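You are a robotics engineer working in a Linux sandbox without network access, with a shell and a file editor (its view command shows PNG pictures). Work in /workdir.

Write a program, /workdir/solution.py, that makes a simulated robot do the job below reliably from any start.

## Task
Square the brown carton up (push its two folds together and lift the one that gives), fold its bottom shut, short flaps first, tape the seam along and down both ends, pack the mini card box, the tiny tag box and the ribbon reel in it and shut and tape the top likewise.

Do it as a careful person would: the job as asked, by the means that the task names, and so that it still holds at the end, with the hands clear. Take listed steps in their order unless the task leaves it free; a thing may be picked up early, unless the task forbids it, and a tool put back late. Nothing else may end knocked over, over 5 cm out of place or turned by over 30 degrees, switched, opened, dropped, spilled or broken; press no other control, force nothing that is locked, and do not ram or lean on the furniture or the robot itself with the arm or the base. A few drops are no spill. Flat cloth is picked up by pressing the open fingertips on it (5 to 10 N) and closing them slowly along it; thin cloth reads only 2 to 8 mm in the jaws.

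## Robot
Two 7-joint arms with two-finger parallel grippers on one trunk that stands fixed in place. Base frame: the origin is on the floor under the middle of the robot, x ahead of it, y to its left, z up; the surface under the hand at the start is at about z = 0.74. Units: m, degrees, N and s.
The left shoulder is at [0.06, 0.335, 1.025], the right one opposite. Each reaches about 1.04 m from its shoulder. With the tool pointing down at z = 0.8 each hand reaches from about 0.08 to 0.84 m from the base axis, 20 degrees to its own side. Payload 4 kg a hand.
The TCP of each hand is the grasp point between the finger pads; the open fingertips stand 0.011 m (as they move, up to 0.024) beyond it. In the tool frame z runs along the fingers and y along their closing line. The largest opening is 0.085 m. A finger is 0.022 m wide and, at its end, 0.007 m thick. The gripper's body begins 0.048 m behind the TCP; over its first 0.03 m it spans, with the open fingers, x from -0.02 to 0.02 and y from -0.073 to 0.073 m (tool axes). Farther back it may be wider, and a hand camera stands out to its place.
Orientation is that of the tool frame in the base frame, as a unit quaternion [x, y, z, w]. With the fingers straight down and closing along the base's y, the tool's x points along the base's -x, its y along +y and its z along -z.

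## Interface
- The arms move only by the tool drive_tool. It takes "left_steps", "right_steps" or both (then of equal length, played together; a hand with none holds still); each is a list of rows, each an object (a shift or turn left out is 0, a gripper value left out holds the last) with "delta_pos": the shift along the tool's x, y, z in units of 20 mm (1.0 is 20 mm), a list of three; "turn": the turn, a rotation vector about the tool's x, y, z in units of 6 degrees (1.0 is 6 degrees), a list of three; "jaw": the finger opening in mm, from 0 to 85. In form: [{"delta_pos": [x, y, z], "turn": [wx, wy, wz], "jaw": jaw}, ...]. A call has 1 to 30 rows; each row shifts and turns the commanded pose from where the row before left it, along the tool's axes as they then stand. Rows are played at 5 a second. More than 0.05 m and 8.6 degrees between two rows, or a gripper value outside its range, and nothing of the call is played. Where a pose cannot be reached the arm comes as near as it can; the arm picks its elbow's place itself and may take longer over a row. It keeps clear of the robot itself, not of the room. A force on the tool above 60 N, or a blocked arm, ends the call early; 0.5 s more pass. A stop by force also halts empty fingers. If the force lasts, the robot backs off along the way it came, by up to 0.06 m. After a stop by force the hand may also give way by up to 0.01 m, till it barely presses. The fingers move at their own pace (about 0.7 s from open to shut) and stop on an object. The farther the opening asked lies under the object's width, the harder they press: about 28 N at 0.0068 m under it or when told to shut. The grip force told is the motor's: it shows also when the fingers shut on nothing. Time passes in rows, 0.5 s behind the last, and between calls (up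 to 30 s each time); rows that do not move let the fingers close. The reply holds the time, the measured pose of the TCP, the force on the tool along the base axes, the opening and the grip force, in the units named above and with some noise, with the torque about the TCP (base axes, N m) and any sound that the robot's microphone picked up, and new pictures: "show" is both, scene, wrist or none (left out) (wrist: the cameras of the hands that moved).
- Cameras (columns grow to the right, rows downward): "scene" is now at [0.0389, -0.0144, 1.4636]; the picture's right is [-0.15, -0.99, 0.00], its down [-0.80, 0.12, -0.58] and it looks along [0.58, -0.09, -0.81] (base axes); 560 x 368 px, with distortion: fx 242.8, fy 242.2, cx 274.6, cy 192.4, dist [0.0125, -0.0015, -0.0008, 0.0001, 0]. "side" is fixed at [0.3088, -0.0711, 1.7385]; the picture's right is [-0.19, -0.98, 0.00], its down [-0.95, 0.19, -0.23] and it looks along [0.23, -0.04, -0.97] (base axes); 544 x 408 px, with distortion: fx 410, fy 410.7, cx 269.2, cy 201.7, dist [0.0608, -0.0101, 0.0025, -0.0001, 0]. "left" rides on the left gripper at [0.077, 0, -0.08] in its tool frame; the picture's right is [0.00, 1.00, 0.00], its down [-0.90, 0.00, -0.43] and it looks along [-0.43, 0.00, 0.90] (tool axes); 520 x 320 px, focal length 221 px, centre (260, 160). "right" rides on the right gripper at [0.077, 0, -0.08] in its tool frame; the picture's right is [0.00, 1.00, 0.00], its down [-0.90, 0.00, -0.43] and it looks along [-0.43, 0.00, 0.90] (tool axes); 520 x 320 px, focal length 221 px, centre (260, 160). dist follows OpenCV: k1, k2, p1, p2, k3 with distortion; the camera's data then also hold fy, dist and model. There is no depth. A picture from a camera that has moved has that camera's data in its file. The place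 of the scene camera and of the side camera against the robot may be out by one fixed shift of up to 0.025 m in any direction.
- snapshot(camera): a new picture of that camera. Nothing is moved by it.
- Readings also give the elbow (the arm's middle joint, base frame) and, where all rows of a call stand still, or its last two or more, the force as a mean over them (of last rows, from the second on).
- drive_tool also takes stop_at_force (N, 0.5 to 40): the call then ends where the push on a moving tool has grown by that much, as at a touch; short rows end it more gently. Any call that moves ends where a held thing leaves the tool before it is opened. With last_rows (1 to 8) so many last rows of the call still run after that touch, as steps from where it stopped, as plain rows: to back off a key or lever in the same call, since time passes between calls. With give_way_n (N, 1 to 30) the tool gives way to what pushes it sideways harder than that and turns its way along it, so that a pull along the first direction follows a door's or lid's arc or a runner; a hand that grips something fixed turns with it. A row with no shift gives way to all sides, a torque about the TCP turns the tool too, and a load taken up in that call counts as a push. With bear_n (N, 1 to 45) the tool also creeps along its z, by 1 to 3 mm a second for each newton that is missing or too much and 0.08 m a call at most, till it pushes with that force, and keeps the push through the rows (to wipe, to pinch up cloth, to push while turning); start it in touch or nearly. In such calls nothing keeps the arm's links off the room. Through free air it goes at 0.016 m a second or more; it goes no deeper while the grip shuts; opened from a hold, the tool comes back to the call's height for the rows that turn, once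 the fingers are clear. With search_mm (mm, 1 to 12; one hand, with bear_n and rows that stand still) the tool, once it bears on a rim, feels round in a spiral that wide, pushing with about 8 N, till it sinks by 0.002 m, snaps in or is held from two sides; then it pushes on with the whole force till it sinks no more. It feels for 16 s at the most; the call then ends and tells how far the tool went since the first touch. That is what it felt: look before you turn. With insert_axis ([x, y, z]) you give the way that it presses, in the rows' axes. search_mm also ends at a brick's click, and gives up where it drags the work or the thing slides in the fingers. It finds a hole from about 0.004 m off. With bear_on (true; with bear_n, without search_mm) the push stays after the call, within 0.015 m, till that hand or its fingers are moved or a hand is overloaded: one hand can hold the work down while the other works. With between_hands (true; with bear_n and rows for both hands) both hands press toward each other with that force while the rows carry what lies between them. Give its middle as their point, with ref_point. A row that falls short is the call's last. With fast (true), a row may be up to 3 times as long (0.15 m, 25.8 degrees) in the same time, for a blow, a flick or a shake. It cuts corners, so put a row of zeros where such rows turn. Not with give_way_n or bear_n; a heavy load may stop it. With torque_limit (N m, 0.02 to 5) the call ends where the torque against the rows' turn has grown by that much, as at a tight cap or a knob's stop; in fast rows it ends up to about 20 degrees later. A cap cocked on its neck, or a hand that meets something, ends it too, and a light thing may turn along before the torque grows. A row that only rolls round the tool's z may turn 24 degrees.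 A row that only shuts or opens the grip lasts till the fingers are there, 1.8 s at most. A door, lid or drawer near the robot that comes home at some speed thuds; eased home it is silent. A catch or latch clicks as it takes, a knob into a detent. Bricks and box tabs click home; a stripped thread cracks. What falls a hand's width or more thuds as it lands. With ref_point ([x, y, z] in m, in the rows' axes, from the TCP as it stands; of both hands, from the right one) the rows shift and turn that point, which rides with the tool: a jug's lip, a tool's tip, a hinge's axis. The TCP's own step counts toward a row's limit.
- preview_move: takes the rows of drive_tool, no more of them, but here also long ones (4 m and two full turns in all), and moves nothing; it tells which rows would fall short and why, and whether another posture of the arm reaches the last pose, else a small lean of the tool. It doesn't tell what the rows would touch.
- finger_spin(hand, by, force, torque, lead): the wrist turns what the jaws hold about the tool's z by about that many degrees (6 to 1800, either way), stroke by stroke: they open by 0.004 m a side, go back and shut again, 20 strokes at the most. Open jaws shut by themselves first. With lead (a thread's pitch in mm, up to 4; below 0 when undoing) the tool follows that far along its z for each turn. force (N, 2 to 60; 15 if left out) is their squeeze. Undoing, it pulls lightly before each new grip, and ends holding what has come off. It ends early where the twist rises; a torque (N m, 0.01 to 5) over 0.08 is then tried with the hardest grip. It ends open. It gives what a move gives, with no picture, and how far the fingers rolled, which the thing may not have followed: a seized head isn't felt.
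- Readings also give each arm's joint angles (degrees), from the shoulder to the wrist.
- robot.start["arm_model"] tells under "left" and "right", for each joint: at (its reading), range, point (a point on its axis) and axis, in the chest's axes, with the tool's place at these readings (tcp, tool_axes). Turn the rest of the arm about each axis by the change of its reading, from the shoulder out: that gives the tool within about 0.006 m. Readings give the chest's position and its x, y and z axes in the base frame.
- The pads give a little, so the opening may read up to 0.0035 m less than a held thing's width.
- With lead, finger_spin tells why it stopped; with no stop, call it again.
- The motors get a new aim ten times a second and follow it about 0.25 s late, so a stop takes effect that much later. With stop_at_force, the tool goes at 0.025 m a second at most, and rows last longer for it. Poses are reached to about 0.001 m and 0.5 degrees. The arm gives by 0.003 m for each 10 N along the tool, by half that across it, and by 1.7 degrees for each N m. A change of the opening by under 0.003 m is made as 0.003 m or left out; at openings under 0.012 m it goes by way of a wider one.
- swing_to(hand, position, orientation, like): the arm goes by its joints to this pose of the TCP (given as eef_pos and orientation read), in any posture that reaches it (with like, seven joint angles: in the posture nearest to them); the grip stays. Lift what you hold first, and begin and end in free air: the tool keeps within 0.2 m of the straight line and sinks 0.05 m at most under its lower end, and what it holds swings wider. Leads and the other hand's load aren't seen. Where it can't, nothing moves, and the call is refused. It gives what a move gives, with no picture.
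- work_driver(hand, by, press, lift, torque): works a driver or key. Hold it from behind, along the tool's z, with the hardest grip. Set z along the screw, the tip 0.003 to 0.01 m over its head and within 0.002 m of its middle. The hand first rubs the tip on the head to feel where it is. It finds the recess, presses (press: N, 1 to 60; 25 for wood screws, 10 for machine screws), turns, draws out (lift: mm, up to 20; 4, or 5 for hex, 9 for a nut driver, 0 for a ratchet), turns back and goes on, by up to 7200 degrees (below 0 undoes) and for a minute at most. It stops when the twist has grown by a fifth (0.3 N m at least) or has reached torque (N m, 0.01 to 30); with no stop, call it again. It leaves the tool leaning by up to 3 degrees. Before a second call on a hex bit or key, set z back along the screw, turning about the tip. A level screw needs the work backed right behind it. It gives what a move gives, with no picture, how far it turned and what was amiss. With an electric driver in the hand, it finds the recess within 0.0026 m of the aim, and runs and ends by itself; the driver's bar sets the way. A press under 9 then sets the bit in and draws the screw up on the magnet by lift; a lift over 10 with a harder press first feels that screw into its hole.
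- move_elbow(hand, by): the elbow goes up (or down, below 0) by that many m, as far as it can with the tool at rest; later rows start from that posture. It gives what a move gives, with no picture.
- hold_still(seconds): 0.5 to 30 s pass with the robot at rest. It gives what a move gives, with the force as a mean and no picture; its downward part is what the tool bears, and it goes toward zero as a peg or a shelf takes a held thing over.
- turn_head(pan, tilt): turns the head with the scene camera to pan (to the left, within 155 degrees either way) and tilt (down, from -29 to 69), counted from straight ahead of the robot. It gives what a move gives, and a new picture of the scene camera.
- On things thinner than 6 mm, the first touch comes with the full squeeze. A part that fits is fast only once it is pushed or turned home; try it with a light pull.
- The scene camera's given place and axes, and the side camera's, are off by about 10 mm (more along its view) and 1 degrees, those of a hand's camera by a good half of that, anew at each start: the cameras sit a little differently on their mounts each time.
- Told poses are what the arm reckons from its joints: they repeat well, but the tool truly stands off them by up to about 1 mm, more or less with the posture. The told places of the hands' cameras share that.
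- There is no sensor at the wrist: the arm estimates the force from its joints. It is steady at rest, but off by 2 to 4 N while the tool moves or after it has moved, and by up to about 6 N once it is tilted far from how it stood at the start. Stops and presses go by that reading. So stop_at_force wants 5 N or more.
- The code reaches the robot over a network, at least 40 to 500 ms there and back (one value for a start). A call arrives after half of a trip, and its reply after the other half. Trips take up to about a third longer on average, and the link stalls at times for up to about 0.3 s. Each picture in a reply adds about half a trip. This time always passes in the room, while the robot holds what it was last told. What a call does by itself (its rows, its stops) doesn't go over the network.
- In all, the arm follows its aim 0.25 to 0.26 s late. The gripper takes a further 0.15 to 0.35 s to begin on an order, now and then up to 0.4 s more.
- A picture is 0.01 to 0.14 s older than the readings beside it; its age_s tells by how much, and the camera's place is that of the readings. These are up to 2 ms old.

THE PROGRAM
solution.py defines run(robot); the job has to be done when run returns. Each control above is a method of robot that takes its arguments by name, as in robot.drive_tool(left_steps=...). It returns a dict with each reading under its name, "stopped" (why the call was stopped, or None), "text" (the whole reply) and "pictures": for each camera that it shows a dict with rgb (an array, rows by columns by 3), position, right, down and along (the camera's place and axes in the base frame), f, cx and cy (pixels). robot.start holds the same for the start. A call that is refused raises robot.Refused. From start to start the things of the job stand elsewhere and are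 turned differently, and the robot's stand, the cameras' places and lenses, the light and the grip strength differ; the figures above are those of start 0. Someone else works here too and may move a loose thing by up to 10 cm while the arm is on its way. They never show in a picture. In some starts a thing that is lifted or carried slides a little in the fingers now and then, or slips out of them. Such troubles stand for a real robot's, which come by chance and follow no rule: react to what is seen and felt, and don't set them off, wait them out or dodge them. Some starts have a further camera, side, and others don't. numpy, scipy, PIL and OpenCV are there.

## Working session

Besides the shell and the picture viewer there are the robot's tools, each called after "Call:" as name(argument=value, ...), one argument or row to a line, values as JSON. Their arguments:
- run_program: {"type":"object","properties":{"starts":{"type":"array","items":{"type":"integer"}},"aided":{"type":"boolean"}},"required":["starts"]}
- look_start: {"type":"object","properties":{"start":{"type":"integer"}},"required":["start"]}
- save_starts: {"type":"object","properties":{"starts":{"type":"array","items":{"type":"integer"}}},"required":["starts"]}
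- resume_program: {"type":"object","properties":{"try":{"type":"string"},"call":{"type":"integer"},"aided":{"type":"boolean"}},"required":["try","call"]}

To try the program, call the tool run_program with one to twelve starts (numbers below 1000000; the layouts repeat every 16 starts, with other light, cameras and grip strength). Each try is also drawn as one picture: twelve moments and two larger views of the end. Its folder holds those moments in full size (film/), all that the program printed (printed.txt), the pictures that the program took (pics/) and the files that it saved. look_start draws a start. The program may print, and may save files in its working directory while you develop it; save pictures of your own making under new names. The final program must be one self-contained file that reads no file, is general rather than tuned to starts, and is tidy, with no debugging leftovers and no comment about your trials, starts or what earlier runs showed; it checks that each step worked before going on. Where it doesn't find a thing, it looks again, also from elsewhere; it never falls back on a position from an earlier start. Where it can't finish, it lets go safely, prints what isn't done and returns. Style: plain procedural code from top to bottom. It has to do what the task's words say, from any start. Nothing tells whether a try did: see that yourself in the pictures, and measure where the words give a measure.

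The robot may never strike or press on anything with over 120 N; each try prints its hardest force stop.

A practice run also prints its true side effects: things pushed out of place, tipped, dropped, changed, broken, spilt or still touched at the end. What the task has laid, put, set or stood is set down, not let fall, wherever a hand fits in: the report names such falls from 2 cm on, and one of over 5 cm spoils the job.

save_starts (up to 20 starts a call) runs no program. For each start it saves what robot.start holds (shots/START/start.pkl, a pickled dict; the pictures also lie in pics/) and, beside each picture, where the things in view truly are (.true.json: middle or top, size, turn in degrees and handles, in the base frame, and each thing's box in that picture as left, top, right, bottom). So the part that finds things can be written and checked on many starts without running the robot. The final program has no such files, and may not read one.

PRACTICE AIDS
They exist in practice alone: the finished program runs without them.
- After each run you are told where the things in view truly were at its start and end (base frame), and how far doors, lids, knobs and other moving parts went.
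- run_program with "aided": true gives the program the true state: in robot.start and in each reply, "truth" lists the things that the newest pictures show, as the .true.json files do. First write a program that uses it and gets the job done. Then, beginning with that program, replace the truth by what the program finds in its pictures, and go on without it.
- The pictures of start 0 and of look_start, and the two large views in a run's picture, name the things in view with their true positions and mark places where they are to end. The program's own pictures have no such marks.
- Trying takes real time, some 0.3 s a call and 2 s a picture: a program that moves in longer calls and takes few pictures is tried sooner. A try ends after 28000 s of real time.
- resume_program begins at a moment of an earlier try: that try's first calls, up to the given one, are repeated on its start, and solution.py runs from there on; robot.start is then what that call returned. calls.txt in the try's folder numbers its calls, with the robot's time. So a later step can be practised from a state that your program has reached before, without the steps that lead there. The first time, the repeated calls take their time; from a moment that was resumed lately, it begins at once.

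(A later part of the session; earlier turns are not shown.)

```bash
cd /workdir; cat p2a.py
```

```text
# ---------------------------------------------------------------- pictures

def snapshot(camera):
    return state["robot"].snapshot(camera=camera)["pictures"][camera]


def look(*cameras):
    return [prepared(camera, snapshot(camera)) for camera in cameras]


def prepared(camera, picture, masked=True):
    """A view: the picture without its distortion, where the robot doesn't hide it, and its lines by direction."""
    lens = np.array([[picture["f"], 0, picture["cx"]], [0, picture.get("fy", picture["f"]), picture["cy"]], [0, 0, 1]])
    rgb = np.asarray(picture["rgb"], np.uint8)
    maps = cv2.initUndistortRectifyMap(lens, vec(*picture.get("dist", (0,) * 5)), None, lens, rgb.shape[1::-1], cv2.CV_32F)
    view = {"camera": camera, "rgb": cv2.remap(rgb, *maps, cv2.INTER_CUBIC, borderMode=cv2.BORDER_REPLICATE),
            "lens": lens, "position": vec(*picture["position"]),
            "axes": Rotation.from_matrix(np.array([picture[name] for name in ("right", "down", "along")]).T).as_matrix()}
    hidden = np.pad(np.zeros(rgb.shape[:2], np.uint8)[2:-2, 2:-2], 2, constant_values=1)
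    position, axes = camera_pose(view)
    for centre, radius in robot_balls() if masked else ():
        if (centre - position) @ axes[:, 2] > radius + 0.01:
            rim = centre + radius * np.array([axes @ heading(angle) for angle in range(0, 360, 30)])
            cv2.fillConvexPoly(hidden, project(view, rim).clip(-2000, 2000).round().astype(np.int32), 1)
    view["open"] = cv2.dilate(hidden, np.ones((3, 3))) == 0
    view["lines"], view["crests"] = (maps * view["open"] for maps in line_maps(view["rgb"]))
    return view


def balls_along(rods):
    return np.array([(*centre, radius) for a, b, radius in rods
                     for centre in np.linspace(a, b, 2 + int(2 * np.linalg.norm(np.subtract(b, a)) / radius))])


@functools.cache
def own_balls(opening):
    """Balls (x, y, z, radius) in the tool's axes that cover a hand: its body, wrist, camera and fingers."""
    half, tip = opening / 2000, tip_length(opening)
    rods = [((0, 0, -0.085), (0, 0, -0.15), 0.042), ((0, 0, -0.15), (0, 0, -0.31), 0.05),
            ((0.085, 0, -0.11), (-0.04, 0, -0.11), 0.028)]
    for side in (-1, 1):
        pad, knuckle = side * (half + 0.006), side * (0.5 * half + 0.034)
        rods += [((0, pad, tip - 0.008), (0, pad, tip - 0.04), 0.013),
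                 ((0, pad, tip - 0.045), (0, knuckle, -0.06), 0.018), ((0, knuckle, -0.06), (0, 0, -0.09), 0.022)]
    return balls_along(rods)


def hand_balls(position, axes, opening=30):
    balls = own_balls(round(opening))
    return np.c_[position + balls[:, :3] @ axes.T, balls[:, 3]]


def robot_balls():
    balls = []
    for hand in HANDS:
        joints = forward(hand, reading(hand, "joint angles"))[2]
        balls += [*hand_balls(*measured(hand), gap(hand)), *balls_along([(joints[1], joints[3], 0.06), (joints[3], joints[5], 0.056)])]
    return [(ball[:3], ball[3]) for ball in balls]


def line_maps(rgb):
    """For each of DIRECTIONS normals: how clearly a step or a thin line runs through each pixel (0 to 1), and how
    much better than by chance an edge laid there meets the crest of one."""
    shades = np.log(rgb.astype(np.float32) + 12) @ np.float32([[0.33, 1.2, 0.5], [0.33, -1.2, 0.5], [0.33, 0, -1.0]])
    y, x = np.mgrid[-8:9, -8:9]
    energies, peaks = [], []
    for angle in np.arange(DIRECTIONS) * 180 / DIRECTIONS:
        across, along = (x * cos(angle) + y * sin(angle)) / 1.1, (y * cos(angle) - x * sin(angle)) / 3.0
        bell = np.exp(-(across ** 2 + along ** 2) / 2)
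        bell /= bell.sum()
        ridge = bell * (across ** 2 - (bell * across ** 2).sum())
        step, line = (cv2.filter2D(shades, -1, kernel) for kernel in (bell * across, 0.75 * ridge))
        energies.append(np.sqrt((step ** 2 + line ** 2).sum(axis=2)))
        peaks.append(energies[-1] >= cv2.dilate(energies[-1], np.uint8((abs(across) < 2.1) & (abs(along) < 0.19))))
    energies = np.array(energies)
    lines = energies / (energies + 0.02 + 2 * np.median(energies))
    crests = [cv2.GaussianBlur(cv2.dilate(crest, np.ones((3, 3))), (0, 0), 1)
              for crest in lines * peaks * (energies > 0.75 * energies.max(axis=0))]
    return lines, np.array([crest - cv2.GaussianBlur(crest, (0, 0), 8) for crest in crests])


def camera_pose(view, mounts=None):
    """Where a camera truly is: the error of its mount is a shift and a turn about the fingers' place in its view."""
    mount = {**state["mounts"], **(mounts or {})}[view["camera"]]
    pivot, axes = vec(0, 0.038, 0.098), view["axes"] @ Rotation.from_rotvec(mount[3:]).as_matrix()
    return view["position"] + view["axes"] @ (mount[:3] + pivot) - axes @ pivot, axes


def project(view, points, mounts=None):
    position, axes = camera_pose(view, mounts)
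    local = (points - position) @ axes
    return local[..., :2] / np.maximum(local[..., 2:], 0.005) * view["lens"].diagonal()[:2] + view["lens"][:2, 2]


def unproject(view, pixels, z):
    """The points at a height that some pixels show."""
    position, axes = camera_pose(view)
    flat = (np.asarray(pixels) - view["lens"][:2, 2]) / view["lens"].diagonal()[:2]
    rays = flat @ axes[:, :2].T + axes[:, 2]
    return position + rays * (z - position[2]) / np.minimum(rays[..., 2:], -0.05)


def pixel_index(view, pixels):
    """Rows and columns of the nearest pixels; those outside the picture fall on its border."""
    height, width = view["open"].shape
    return (pixels[..., 1] + 0.5).clip(0, height - 1).astype(int), (pixels[..., 0] + 0.5).clip(0, width - 1).astype(int)


# ---------------------------------------------------------------- shapes
# A shape is a list of convex prisms, each an array of its two end faces' corners.

def prism(outline, thickness):
    return np.array([outline, outline + thickness])


def block(low, high):
    outline = np.array([(low[0], low[1], 0), (high[0], low[1], 0), (high[0], high[1], 0), (low[0], high[1], 0)])
    return prism(outline + low[2] * UP, (high[2] - low[2]) * UP)


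def drum(centre, radius, low, high):
    return prism(at_height(centre, low) + radius * np.array([heading(angle) for angle in range(0, 360, 15)]), (high - low) * UP)


def placed(shape, position, axes):
    return [part @ axes.T + position for part in shape]


def rim_height(box):
    return TABLE + HEIGHT + (FLAP + 0.0005 if box["stand"] == "inverted" else 0.0025)


def box_frame(box):
    """The middle of the upper rim, the way along the seam toward the robot, and the way to the robot's right."""
    return at_height(box["centre"], rim_height(box)), heading(box["yaw"]), heading(box["yaw"] + 90)


def carton_pose(box):
    """The middle of the walls, and axes with z toward the flaps that are being worked on."""
    if box["stand"] == "lying":
        return (at_height(box["centre"], TABLE + CARD + WIDTH / 2 * sin(box["angle"])), yawed(box["yaw"]) @ about((1, 0, 0), 90))
    return at_height(box["centre"], rim_height(box) - HEIGHT / 2), yawed(box["yaw"])


def carton_shape(box):
    """The four walls, and the upper and lower flaps; these come in the order near, far, left, right."""
    long, short = vec(LENGTH, 0, 0), WIDTH * heading(box["angle"])
    lower = 90 if box["stand"] == "upright" else 0
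    shape = []
    for middle, side, sunk, folded in zip((long / 2, -long / 2, -short / 2, short / 2), (short, -short, long, -long),
                                          (CARD, CARD, 0, 0), box.get("flaps", (0, 0, 0, 0))):
        outward, top = np.cross(unit(side), UP), (HEIGHT / 2 - sunk) * UP
        shape.append(prism(middle + np.array([-side / 2 - top, side / 2 - top, side / 2 + top, top - side / 2]), CARD * outward))
        half = side / 2 - SLOT * unit(side)
        for up, angle in ((UP, folded), (-UP, lower)):
            tip = FLAP * (up * cos(angle) - outward * sin(angle))
            shape.append(prism(middle + top * up[2] + np.array([-half, half, half + tip, tip - half]),
                               CARD * (outward * cos(angle) + up * sin(angle))))
    return placed(shape, *carton_pose(box))


@functools.cache
def own_shape(name):
    """In its own axes: the gun (roll, hub, knob, handle, side plate), the reel (flanges, label), or a box and its lid."""
    if name == GUN:
        plate = [(-0.039, -0.032), (0.141, -0.053), (0.146, -0.048), (0.067, 0.022), (-0.039, 0.022)]
        return [drum(GUN_ROLL, 0.054, -0.024, 0.025), drum(GUN_ROLL, 0.037, -0.0243, 0.0253),
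                drum(GUN_ROLL, 0.0136, 0.025, 0.029), block((-0.152, -0.027, -0.015), (-0.023, -0.006, 0.015)),
                prism(np.array([at_height(corner, -0.029) for corner in plate]), 0.0024 * UP)]
    x, y, z = vec(*ITEMS[name]) / 2
    if name == REEL:
        return [drum((0, 0), radius, top - 0.001, top) for radius, top in ((x, 0.001 - z), (x, z), (0.02, z + 0.0003))]
    return [block((-x, -y, low), (x, y, high)) for low, high in ((-z, z - 0.012), (z - 0.012, z))]


def thing_pose(thing):
    """The middle and the axes of a thing that rests on the table."""
    roll, pitch = thing["rest"]
    axes = yawed(thing["yaw"]) @ pitched(pitch) @ about((1, 0, 0), roll)
    return at_height(thing["centre"], TABLE - (corners_of(own_shape(thing["name"])) @ axes[2]).min()), axes


def thing_shape(thing):
    return placed(own_shape(thing["name"]), *thing_pose(thing))


def lies_flat(thing):
    return not np.any(thing["rest"])


def faces_of(part):
    """The outward normals of a prism's sides and of its two ends, and a point of each."""
    sides = np.cross(np.roll(part[0], -1, axis=0) - part[0], part[1, 0] - part[0, 0])
    end = np.cross(part[0, 1] - part[0, 0], part[0, 2] - part[0, 1])
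    normals, points = np.vstack([sides, end, end]), np.vstack([part[0], part[:, 0]])
    outward = np.sign(((points - part.mean(axis=(0, 1))) * normals).sum(axis=1))
    return normals * (outward / np.linalg.norm(normals, axis=1))[:, None], points


def in_sight(shape, points, eye):
    """Which of the points no prism hides from the eye."""
    seen = np.ones(len(points), bool)
    for part in shape:
        normals, on_face = faces_of(part)
        height = ((eye - on_face) * normals).sum(axis=1) + 0.0003
        descent = (eye - points) @ normals.T
        crossing = height / np.where(descent == 0, 1e-9, descent)
        seen &= np.where(descent > 0, crossing, 0).max(axis=1) >= np.where(descent > 0, 1, crossing).min(axis=1).clip(max=1)
    return seen


def visible_edges(shape, view, spacing=5):
    """Points on the edges that a view shows, some pixels apart: each edge's two corners and the share between them.

    Of a sheet of card only the outline counts.
    """
    eye, ends, first = camera_pose(view)[0], [], 0
    for part in shape:
        count = part.shape[1]
        normals, on_face = faces_of(part)
        facing = ((eye - on_face) * normals).sum(axis=1) > 0
        thick = np.linalg.norm(part[1, 0] - part[0, 0]) > 1.1 * CARD
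        for i in range(count):
            following = (i + 1) % count
            edges = ((i, following, count), (count + i, count + following, count + 1), (following, count + following, following))
            ends += [(first + a, first + b) for a, b, face in edges
                     if facing[i] != facing[face] or (thick and facing[i] and normals[i] @ normals[face] < 0.9)]
        first += 2 * count
    corners, ends = corners_of(shape), np.array(ends)
    lengths = np.linalg.norm(np.diff(project(view, corners)[ends], axis=1)[:, 0], axis=1).clip(max=600)
    marks = np.arange(spacing / 2, lengths.sum(), spacing)
    edge = np.searchsorted(lengths.cumsum(), marks)
    ends, shares = ends[edge], 1 - (lengths.cumsum()[edge] - marks) / lengths[edge]
    seen = in_sight(shape, on_edges(corners, ends, shares), eye)
    return ends[seen], shares[seen]


def corners_of(shape):
    return np.vstack([part.reshape(-1, 3) for part in shape])


def on_edges(corners, ends, shares):
    return corners[..., ends[:, 0], :] * (1 - shares[:, None]) + corners[..., ends[:, 1], :] * shares[:, None]


def edge_pixels(view, corners, ends, shares, mounts=None):
    """Where points on edges lie in a picture, the edges' normals there, and the line maps that go with these."""
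    pixels = project(view, on_edges(corners, ends, shares), mounts)
    run = project(view, on_edges(corners, ends, shares + 0.02), mounts) - pixels
    angle = np.arctan2(run[..., 0], -run[..., 1])
    return pixels, np.stack([np.cos(angle), np.sin(angle)], -1), np.round(angle / np.pi * DIRECTIONS).astype(int) % DIRECTIONS


# ---------------------------------------------------------------- fitting shapes to pictures

def evidence(shape, views, mounts=None):
    """The sum of line strengths along a shape's visible edges, and at how many points they were taken."""
    total, count = 0.0, 0
    for view in views:
        pixels, _, directions = edge_pixels(view, corners_of(shape), *visible_edges(shape, view), mounts)
        index = pixel_index(view, pixels)
        total, count = total + view["crests"][(directions, *index)].sum(), count + view["open"][index].sum()
    return total, count


def search(shape_of, guess, views, reach_around, yaws, keep=3):
    """The places on a grid round a guess at which a shape's edges meet the most lines."""
    steps = np.arange(-round(reach_around / 0.004), round(reach_around / 0.004) + 1) * 0.004
    shifts = np.array([(x, y, 0) for x in steps for y in steps])
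    scores = np.zeros((len(yaws), len(shifts)))
    for score, yaw in zip(scores, yaws):
        shape = shape_of({**guess, "yaw": yaw})
        for view in views:
            ends, shares = visible_edges(shape, view)
            stride = 1 + len(ends) // 130
            ends, shares = ends[::stride], shares[::stride]
            directions = edge_pixels(view, corners_of(shape), ends, shares)[2]
            pixels = project(view, on_edges(corners_of(shape), ends, shares) + shifts[:, None])
            score += stride * view["crests"][(directions, *pixel_index(view, pixels))].sum(axis=1)
    found = []
    for _ in range(keep):
        turn, place = np.unravel_index(scores.argmax(), scores.shape)
        found.append({**guess, "centre": guess["centre"] + shifts[place], "yaw": yaws[turn]})
        scores[np.ix_(np.abs(wrapped(np.array(yaws) - yaws[turn])) < 8, np.abs(shifts - shifts[place]).max(axis=1) < 0.014)] = -9
    return found


def nearest_lines(view, pixels, normals, directions, spread):
    """How far along the normals the best line near each pixel lies, and how much it counts."""
    offsets = np.arange(-2 * spread - 1, 2 * spread + 1.1, 0.5)
    height, width = view["open"].shape
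    probes = (pixels[:, None] + offsets[:, None] * normals[:, None]).clip(0, (width - 1, height - 1)).astype(np.float32)
    strength = cv2.remap(view["lines"].reshape(-1, width), probes[..., 0],
                         probes[..., 1] + np.float32(height * directions[:, None]), cv2.INTER_LINEAR)
    before, here, after = strength[:, :-2], strength[:, 1:-1], strength[:, 2:]
    peaks = here ** 2 * (here > before) * (here >= after) * np.exp(-(offsets[1:-1] / spread) ** 2 / 2)
    best = (np.arange(len(pixels)), peaks.argmax(axis=1))
    fraction = (before - after)[best] / np.minimum((before - 2 * here + after)[best], -1e-6) / 2
    return offsets[1:-1][best[1]] + 0.5 * fraction.clip(-1, 1), peaks[best] * view["open"][pixel_index(view, pixels)]


def fit(shape_of, guess, leeway, views, spreads=(4, 3, 2, 1.5, 1.5)):
    """Draws a shape's edges onto the lines of the views, by the entries that leeway names and within about that much.

    An entry named after a camera is the error of its mount.
    """
    sizes = [np.size(guess[name]) for name in leeway]
    scales = np.hstack([np.resize(leeway[name], size) for name, size in zip(leeway, sizes)])

    def changed(change):
        parts = np.split(change * scales, np.cumsum(sizes)[:-1])
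        return {**guess, **{name: guess[name] + part.reshape(np.shape(guess[name])) for name, part in zip(leeway, parts)}}

    change, nudges = np.zeros(len(scales)), 0.01 * np.eye(len(scales))
    for spread in spreads:
        thing, others = changed(change), [changed(change + nudge) for nudge in nudges]
        shape, other_corners = shape_of(thing), [corners_of(shape_of(other)) for other in others]
        matrix, pull = np.eye(len(scales)), -change
        for view in views:
            edges = visible_edges(shape, view)
            if len(edges[0]) == 0:
                continue
            pixels, normals, directions = edge_pixels(view, corners_of(shape), *edges, thing)
            offsets, weights = nearest_lines(view, pixels, normals, directions, spread)
            slopes = np.array([((project(view, on_edges(corners, *edges), other) - pixels) * normals).sum(axis=1)
                               for corners, other in zip(other_corners, others)]) / 0.01
            matrix += (slopes * weights) @ slopes.T
            pull += 1.3 * (slopes * weights) @ offsets
        change += np.linalg.solve(matrix, pull)
    return changed(change)


def support(shape, views):
    """How well the views bear a shape out: about 0.3 where it stands, half that or less elsewhere."""
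    total, count = evidence(shape, views)
    return total / (count + 30)


def best_of(shape_of, things, views):
    """The thing whose edges the views bear out best; an edge where they show none counts against it."""
    return max(things, key=lambda thing: np.dot(evidence(shape_of(thing), views), (1, -0.1)))


# ---------------------------------------------------------------- colours

def tints_at(view, points):
    """Brightness and colour ratios at an array of points; NaN where the view doesn't show them."""
    pixels = project(view, points).clip(-9, 9999).astype(np.float32)
    rgb = cv2.remap(cv2.GaussianBlur(view["rgb"], (0, 0), 0.6), pixels, None, cv2.INTER_LINEAR)
    tints = np.log(rgb + 4.0) @ np.array([[1 / 3, 1, 0], [1 / 3, -1, 1], [1 / 3, 0, -1]])
    return np.where(view["open"][pixel_index(view, pixels)][..., None], tints, np.nan)


def wood_tint(views):
    """The tint of the table, which is the most of what is bright in front of the robot."""
    ahead = (abs(GRID[..., 0] - 0.52) < 0.18) & (abs(GRID[..., 1] + 0.25) < 0.35)
    tints = np.vstack([tints_at(view, GRID)[ahead] for view in views])
    low, high = np.nanpercentile(tints[:, 0], (55, 90))
    return np.median(tints[(tints[:, 0] >= low) & (tints[:, 0] <= high)], axis=0)


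def coloured(views, colour, points, unseen=0.0):
    """For each point, the share of the views that show a colour there."""
    low, high = COLOURS[colour]
    tints = np.array([tints_at(view, points) - state["wood"][view["camera"]] for view in views])
    seen, matching = np.isfinite(tints[..., 0]).sum(axis=0), ((tints > low) & (tints < high)).all(axis=-1).sum(axis=0)
    return np.where(seen > 0, matching / seen.clip(1), unseen)


def table_top(view):
    """The cells of the table: those behind the two straight edges at which its bright top ends."""
    def edge(shade):
        steps = np.nan_to_num(shade[3:] - shade[:-3])
        steps = np.median(steps, axis=1) + steps.mean(axis=1)
        return steps.max(), steps.argmax() + 1.5

    tops = []
    for yaw in np.arange(-15, 15.1, 1.5):
        shade = (tints_at(view, GRID @ yawed(yaw).T)[..., 0] - state["wood"][view["camera"]][0]).clip(-0.7, 0)
        near_step, near = edge(shade[:, (abs(GRID[0, :, 1] + 0.2) < 0.3)])
        left_step, left = edge(shade[int(near):int(near) + 80, ::-1].T)
        x, y, _ = np.moveaxis(GRID @ yawed(yaw) - GRID[0, -1], -1, 0) / CELL
        tops.append((near_step + left_step, (x > near) & (-y > left)))
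    return max(tops, key=lambda top: top[0])[1]


def map_table(view):
    """Notes for each cell how far it lies within the table's edges and off the large white things that stand on it."""
    top, taken = np.uint8(table_top(view)), np.zeros(GRID.shape[:2], np.uint8)
    white = cv2.morphologyEx(np.uint8(coloured([view], "white", GRID)), cv2.MORPH_OPEN, np.ones((3, 3)))
    for outline in cv2.findContours(white * top, cv2.RETR_EXTERNAL, cv2.CHAIN_APPROX_SIMPLE)[0]:
        if cv2.contourArea(outline) * CELL ** 2 > 0.004:
            cv2.fillConvexPoly(taken, cv2.convexHull(outline), 1)
    inside, outside = (cv2.distanceTransform(np.uint8(mask), cv2.DIST_L2, 5) for mask in (top > taken, top <= taken))
    state["room"] = CELL * (inside - outside)


def table_room(point):
    cell = np.round((point - GRID[0, 0])[:2] / CELL).astype(int).clip(0, np.subtract(GRID.shape[:2], 1))
    return state["room"][tuple(cell)]
```

```bash
cd /workdir; cat p2b.py
```

```text
def patches(name):
    """How a thing looks from above: its height and its patches (colour, weight, outline), later ones over earlier."""
    def oblong(length, width, middle=(0, 0, 0)):
        return block(vec(-length, -width, 0) / 2, vec(length, width, 0) / 2)[0] + middle

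    def disc(radius, middle=(0, 0, 0)):
        return drum(middle, radius, 0, 0)[0]

    if name == CARTON:
        length, width = LENGTH + WIDTH, HEIGHT + 2 * FLAP
        return 0.008, [("card", -0.7, oblong(length + 0.05, width + 0.05)), ("card", 1, oblong(length, width))]
    if name == GUN:
        return 0.044, [("red", 0.35, oblong(0.128, 0.02, (-0.088, -0.017, 0))), ("orange", 0.3, disc(0.054, GUN_ROLL)),
                       ("red", 0.35, disc(0.037, GUN_ROLL))]
    length, width, height = ITEMS[name]
    if name == REEL:
        return height, [("yellow", -2, disc(0.06)), ("white", 0.3, disc(0.027)), ("yellow", 0.8, disc(0.017))]
    colour = "teal" if name == "mini card box" else "crimson"
    return height, [(colour, -0.7, oblong(length + 0.03, width + 0.03)), (colour, 1, oblong(length, width))]


def spot(name, views, cells):
    """On which of some cells a thing's colours are matched best, and how well (up to 1)."""
    height, parts = patches(name)
    maps = {colour: np.float32(coloured(views, colour, GRID + height * UP, 0.15)) for colour, _, _ in parts}
    half = int(max(np.linalg.norm(outline, axis=1).max() for _, _, outline in parts) / CELL) + 1
    found = []
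    for yaw in range(0, {GUN: 360, REEL: 1}.get(name, 180), 6):
        stencil = np.zeros((2 * half + 1,) * 2, np.uint8)
        for index, (_, _, outline) in enumerate(parts, 1):
            cv2.fillConvexPoly(stencil, np.int32(((outline @ yawed(yaw).T)[:, 1::-1] / CELL + half) * 16), index, shift=4)
        match = cells * sum(weight * cv2.filter2D(maps[colour], -1, (stencil == index) / (stencil == index).sum(),
                                                  borderType=cv2.BORDER_CONSTANT)
                            for index, (colour, weight, _) in enumerate(parts, 1))
        found.append({"name": name, "centre": at_height(GRID.reshape(-1, 3)[match.argmax()], 0), "yaw": yaw,
                      "rest": (0, 0), "match": match.max()})
    return max(found, key=lambda thing: thing["match"])


def spot_fallen_gun(views, cells):
    """For each rest of a fallen gun: where its handle and its roll meet their colours best, and how well (up to 1)."""
    marks = {"red": np.linspace((-0.147, -0.017, 0), (-0.045, -0.017, 0), 7),
             "orange": GUN_ROLL + 0.047 * np.array([heading(angle) for angle in range(15, 180, 30)])}
    layers = {colour: np.float32([coloured(views, colour, GRID + z * UP, 0.15) for z in np.arange(15) * 4 * CELL])
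              for colour in marks}

    def best_place(rest, yaw):
        gun = {"name": GUN, "centre": np.zeros(3), "yaw": yaw, "rest": rest}
        (position, axes), match = thing_pose(gun), 0
        for colour, points in marks.items():
            for x, y, z in np.round((points @ axes.T + position - TABLE * UP) / CELL).astype(int):
                match = match + np.roll(layers[colour][(z + 2) // 4], (-x, -y), (0, 1))
        match = cv2.GaussianBlur(match, (0, 0), 1) * cells / 13
        return {**gun, "centre": at_height(GRID.reshape(-1, 3)[match.argmax()], 0), "match": match.max()}

    return [max((best_place(rest, yaw) for yaw in range(0, 360, 5)), key=lambda gun: gun["match"]) for rest in RESTS[GUN]]


def shows_tape(box, view):
    """Whether a band runs along the seam and down the near end that is redder than the card, or brighter where it glints."""
    rim, along, across = box_frame(box)
    seam = rim + CARD * UP + np.outer(np.linspace(-0.08, 0.08, 9), along)
    end = rim + (LENGTH / 2 + CARD) * along - np.outer((0.01, 0.017, 0.024), UP)
    for stations in (seam, end):
        glow = tints_at(view, stations[:, None] + np.outer((-0.048, 0.048, -0.007, 0.007), across)) @ (1.3, 1, 1)
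        if (glow[:, 2:].min(axis=1) - np.fmin(*glow[:, :2].T) > 0.13).sum() < len(stations) - 1:
            return False
    return True


# ---------------------------------------------------------------- finding the things

def under(box):
    """The cells on which the standing carton stands."""
    return (np.abs((GRID - box["centre"]) @ yawed(box["yaw"]))[..., :2] < (LENGTH / 2, WIDTH / 2)).all(axis=2)


def free_cells(name):
    """Where on the table to look for a thing: not in the carton, and the things to pack lie apart from the gun."""
    cells = (state["room"] > -0.01) & ~under(state["box"])
    if name != GUN and GUN in state["things"]:
        cells &= np.linalg.norm((GRID - state["things"][GUN]["centre"])[..., :2], axis=2) > 0.15
    return cells


def sharpened(rough, views, turn):
    """A thing fitted to the lines near a rough guess, whose yaw may be out by some turn."""
    leeway = {"centre": (0.005, 0.005, 0), "yaw": 4, "rest": 0 if lies_flat(rough) else 6}
    starts = search(thing_shape, rough, views, 0.024, rough["yaw"] + np.arange(-turn, turn + 1, 3), 2)
    return best_of(thing_shape, [fit(thing_shape, start, leeway, views) for start in [rough] + starts], views)


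def locate_thing(name, views):
    """The gun or one of the things to pack as the views show it on the table, or None."""
    rough = spot(name, views, free_cells(name))
    thing = sharpened(rough, views, 15 * (name != REEL))
    if name in state["handled"] and support(thing_shape(thing), views) < 0.27:
        fallen = ([sharpened(guess, views, 15) for guess in spot_fallen_gun(views, free_cells(name))] if name == GUN
                  else [sharpened({**rough, "rest": rest}, views, 90) for rest in RESTS[name]])
        thing = best_of(thing_shape, [thing] + fallen, views)
    clear = support(thing_shape(thing), views)
    if thing["match"] < (0.3 if clear > 0.26 else 0.45) or clear < (0.2 if name == GUN else 0.14):
        return None
    state["things"][name] = thing
    return thing


def look_at(place, hand, distance):
    """The hand camera's view of a place on the table, if the arm gets there."""
    pose = viewpoint(hand, at_height(place, TABLE + 0.03), distance)
    if best_posture(hand, [pose])[0] < 0:
        return []
    reach(hand, [pose])
    return look(hand)


def find_thing(name):
    """Looks for a thing where it was last seen, then where the scene camera shows it, then all over the table."""
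    hand, distance, sides = ("right", 0.29, (-0.55, -0.3, -0.05)) if name == GUN else ("left", 0.22, (0.1, -0.1, -0.3))
    if name in state["things"]:
        place = state["things"][name]["centre"]
        views = look_at(place, hand, distance)
        thing = views and locate_thing(name, views)
        if thing and lies_flat(thing) and np.linalg.norm(thing["centre"] - place) < 0.06:
            return thing
    for either in HANDS:
        park(either)
    scenes = look("scene")
    guesses = [spot(name, scenes, free_cells(name))] + (spot_fallen_gun(scenes, free_cells(name)) if name == GUN else [])
    likeliest = max(guesses, key=lambda guess: guess["match"])["centre"]
    for place in (likeliest, *itertools.product((0.42, 0.62), sides)):
        thing = locate_thing(name, scenes + look_at(place, hand, distance))
        if thing:
            return thing
    raise Trouble(f"the {name} is nowhere to be seen")


def look_again(thing, hand):
    """A last look from just above a thing; raises Trouble if it no longer lies as it did."""
    views = look(hand)
    seen = fit(thing_shape, thing, {"centre": (0.004, 0.004, 0), "yaw": 3 * (thing["name"] != REEL)}, views, (6, 4, 3, 2))
    if support(thing_shape(seen), views) < 0.16 or not same_place(seen, thing, 0.005, 5):
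        raise Trouble(f"the {thing['name']} has been moved")


def contents(box, views):
    """The things that any of the views shows in the open carton."""
    return [name for name in ITEMS if any(spot(name, [view], under(box))["match"] > 0.35 for view in views)]


def gun_in_hand():
    """How the gun sits in the right hand (the TCP and the tool's axes, in the gun's axes), or None."""
    tcp, tool = measured("right")
    views = [prepared("right", snapshot("right"), masked=False)]

    def gun_to_tool(hold):
        return Rotation.from_rotvec(hold["turn"], degrees=True).as_matrix().T @ yawed(180) @ DOWN

    def shape_of(hold):
        axes = tool @ gun_to_tool(hold).T
        return placed(own_shape(GUN), tcp - axes @ hold["grip"], axes)

    starts = [{"grip": GUN_GRIP + (slid, 0, -0.003), "turn": vec(0, GUN_SLANT + sunk, 0)}
              for slid in (-0.024, -0.016, -0.008, 0, 0.008) for sunk in (-12, 0, 12)]
    leeway = {"grip": (0.006, 0.0007, 0.004), "turn": (1, 6, 1.5)}
    hold = best_of(shape_of, [fit(shape_of, start, leeway, views, (14, 10, 7, 5, 3)) for start in starts], views)
    hold = fit(shape_of, hold, leeway, views, (3, 2, 2))
    if support(shape_of(hold), views) > 0.25:
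        return {"grip": hold["grip"], "tool": gun_to_tool(hold), "slant": hold["turn"][1]}


# ---------------------------------------------------------------- finding the carton

def locate_box(guess, views):
    """The carton as the views show it within a hand's length of a guess; flaps that are taken to be shut stay so."""
    leeway = {"centre": (0.005, 0.005, 0), "yaw": 3, "angle": 0.1 if guess["angle"] < 8 else 2}
    if guess["stand"] != "lying" and min(guess["flaps"]) < 90:
        leeway["flaps"] = 3
    starts = [guess] + search(carton_shape, guess, views, 0.112, guess["yaw"] + np.arange(-36, 37, 4))
    box = best_of(carton_shape, [fit(carton_shape, start, leeway, views, (4, 3, 2)) for start in starts], views)
    for flap in (2, 3, 0, 1) if "flaps" in leeway else ():
        if flap >= 2 or max(box["flaps"][2:]) < 25:
            others = [{**box, "flaps": np.where(np.arange(4) == flap, angle, box["flaps"])} for angle in range(-45, 106, 5)]
            box = best_of(carton_shape, [box] + others, views)
    return fit(carton_shape, box, leeway, views, (3, 2, 1.5, 1.5))


def other_states(box):
    """How else the carton may stand after a step that was meant to leave it like this."""
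    if box["stand"] == "lying":
        tube = {**box, "stand": "inverted", "angle": 87, "flaps": (0, 0, 0, 0)}
        return [{**box, "angle": angle} for angle in (2, 25, 45, 65, 87)] + [tube]
    shut = [{**box, "flaps": (90, 90, angle, angle)} for angle in (52, 90)]
    if box["stand"] == "inverted":
        return shut + [{**box, "stand": stand, "flaps": (0, 0, 0, 0)} for stand in ("lying", "upright")]
    return shut + [{**box, "stand": "inverted", "flaps": (90, 90, 90, 90)}]


def box_viewpoint(hand, box):
    height = {"lying": 0.07 * sin(box["angle"]), "inverted": 0.125, "upright": 0.08}[box["stand"]]
    target = at_height(box["centre"], TABLE + height)
    if hand == "right":
        return viewpoint(hand, target, 0.24)
    axes = hand_axes(heading(-75), heading(105), 36)
    return target + axes @ (0.03, 0, -0.27), axes, 85


def other_places(box):
    """Where else the carton may stand after a step that was broken off."""
    centres = [box["centre"]] + ([state["place"][0]] if "place" in state else [])
    return [{**guess, "centre": centre, "yaw": guess["yaw"] + turn}
            for guess in [box] + other_states(box) for centre in centres for turn in (-50, 50)]


def find_box(expected):
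    """Looks where the carton is and how it stands: with the scene camera and the left one, then with the right one."""
    for hand, other in (HANDS, HANDS[::-1]):
        if hand in state["loads"]:
            break
        if other not in state["loads"]:
            park(other)
        reach(hand, [box_viewpoint(hand, expected)])
        views = look("scene", hand)
        box = locate_box(expected, views)
        for guesses, enough in ((other_states, 0.23), (other_places, 0.18)):
            if support(carton_shape(box), views) < enough:
                box = best_of(carton_shape, [box] + [locate_box(guess, views) for guess in guesses(expected)], views)
        if support(carton_shape(box), views) > 0.18:
            box["taped"] = box["stand"] != "lying" and min(box["flaps"][2:]) > 45 and shows_tape(box, views[0])
            if box["taped"]:
                box["flaps"] = (90, 90, 90, 90)
            box["contents"] = contents(box, views) if box["stand"] == "upright" else []
            state["box"] = box
            return box
    raise Trouble("the carton can't be made out")


def glance(box, *hands):
    """The carton as the cameras show it from where they are; raises Trouble if it has clearly been moved."""
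    views, leeway = look("scene", *hands), {"centre": (0.002, 0.002, 0), "yaw": 1}
    starts = [box] + search(carton_shape, box, views, 0.112, box["yaw"] + np.arange(-36, 37, 6), 1)
    here, there = (fit(carton_shape, start, leeway, views) for start in starts)
    moved = evidence(carton_shape(there), views)[0] > 1.4 * evidence(carton_shape(here), views)[0] + 15
    if moved and not same_place(there, box, 0.012, 6):
        raise Trouble("the carton has been moved")
    return there if moved else here


# ---------------------------------------------------------------- the first look

def pads_shape(_):
    """The pads of the open fingers, in the tool's axes."""
    outline = np.array([(-0.011, 0, -0.0264), (0.011, 0, -0.0264), (0.011, 0, 0.0063), (0.007, 0, 0.011),
                        (-0.007, 0, 0.011), (-0.011, 0, 0.0063)])
    return [prism(outline + (0, side * 0.0426, 0), vec(0, side * 0.0056, 0)) for side in (-1, 1)]


def views_round(centre):
    """Three views of a place by each hand's camera, and the same views of its own fingers, in the tool's axes."""
    views, of_fingers = [], {hand: [] for hand in HANDS}
    for hand in HANDS:
        for turn in (-120, 0, 120):
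            reach(hand, [viewpoint(hand, at_height(centre, TABLE), 0.29, turn)])
            picture, (tcp, tool) = snapshot(hand), measured(hand)
            views.append(prepared(hand, picture))
            view = prepared(hand, picture, masked=False)
            of_fingers[hand].append({**view, "position": (view["position"] - tcp) @ tool, "axes": tool.T @ view["axes"]})
        park(hand)
    return views, of_fingers


def fit_pads(hand, views):
    """Shifts a hand camera's mount till the pads stand where it shows them."""
    starts = [{hand: state["mounts"][hand] + (x, 0, z, 0, 0, 0)}
              for x, z in ((0, 0), (-0.002, -0.004), (-0.002, 0.004), (0.002, -0.004), (0.002, 0.004))]
    fits = [fit(pads_shape, start, {hand: (0.002, 0.002, 0.002, 0, 0, 0.002)}, views, (5, 4, 3, 2, 1.5)) for start in starts]
    state["mounts"].update(max(fits, key=lambda mounts: evidence(pads_shape(mounts), views, mounts)[0]))


def calibrate(rough, scenes, views, of_fingers):
    """Fits the flat carton and the errors of the cameras' mounts to the views, and returns the carton."""
    def fit_all(flat, hand_leeway, spreads):
        leeway = {"centre": (0.02, 0.02, 0), "yaw": 5, "left": hand_leeway, "right": hand_leeway,
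                  "scene": (0.015, 0.015, 0.02, 0.02, 0.02, 0.02)}
        flat = fit(carton_shape, {**flat, **state["mounts"]}, leeway, scenes + views, spreads)
        state["mounts"] = {camera: flat.pop(camera) for camera in state["mounts"]}
        return flat

    guess = {"stand": "lying", "centre": rough["centre"], "angle": 2}
    yaws = wrapped(rough["yaw"] + np.r_[-9:10:3, 171:190:3])
    starts = search(carton_shape, guess, views, 0.072, yaws, 4)
    flat = best_of(carton_shape, [fit(carton_shape, start, {"centre": (0.005, 0.005, 0), "yaw": 3}, views) for start in starts], views)
    seen, = search(carton_shape, {**flat, "centre": rough["centre"]}, scenes, 0.02, [flat["yaw"]], 1)
    state["mounts"]["scene"][:3] = (flat["centre"] - seen["centre"]) @ scenes[0]["axes"]
    flat = fit_all(flat, (0.002, 0.002, 0.003, 0.002, 0.002, 0), (6, 5, 4, 3, 2, 1.5))
    for _ in range(2):
        for hand in HANDS:
            fit_pads(hand, of_fingers[hand])
        flat = fit_all(flat, (0, 0, 0, 0.005, 0.005, 0), (2, 1.5, 1.5))
    return flat


def survey(pan, tilt):
    """Maps the table and finds the flat carton, whose edges also tell how the cameras truly sit, and the other things."""
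    state["mounts"] = {camera: np.zeros(6) for camera in ("scene", *HANDS)}
    for hand in HANDS:
        park(hand)
    scenes = [prepared("scene", note(state["robot"].turn_head(pan=pan, tilt=tilt))["pictures"]["scene"])]
    state["wood"] = {"scene": wood_tint(scenes)}
    map_table(scenes[0])
    rough = spot(CARTON, scenes, (state["room"] > 0.06) & (GRID[..., 0] < 0.75))
    views, of_fingers = views_round(rough["centre"])
    scenes += look("scene")
    flat = state["box"] = calibrate(rough, scenes, views, of_fingers)
    if min(support(carton_shape(flat), [view]) for view in scenes + views) < 0.12:
        raise Trouble("the flat carton can't be made out")
    state["wood"].update({hand: wood_tint([view for view in views if view["camera"] == hand]) for hand in HANDS})
    map_table(scenes[-1])
    for name in (GUN, *ITEMS):
        if not locate_thing(name, scenes[-1:] + views[1::3]):
            find_thing(name)
```

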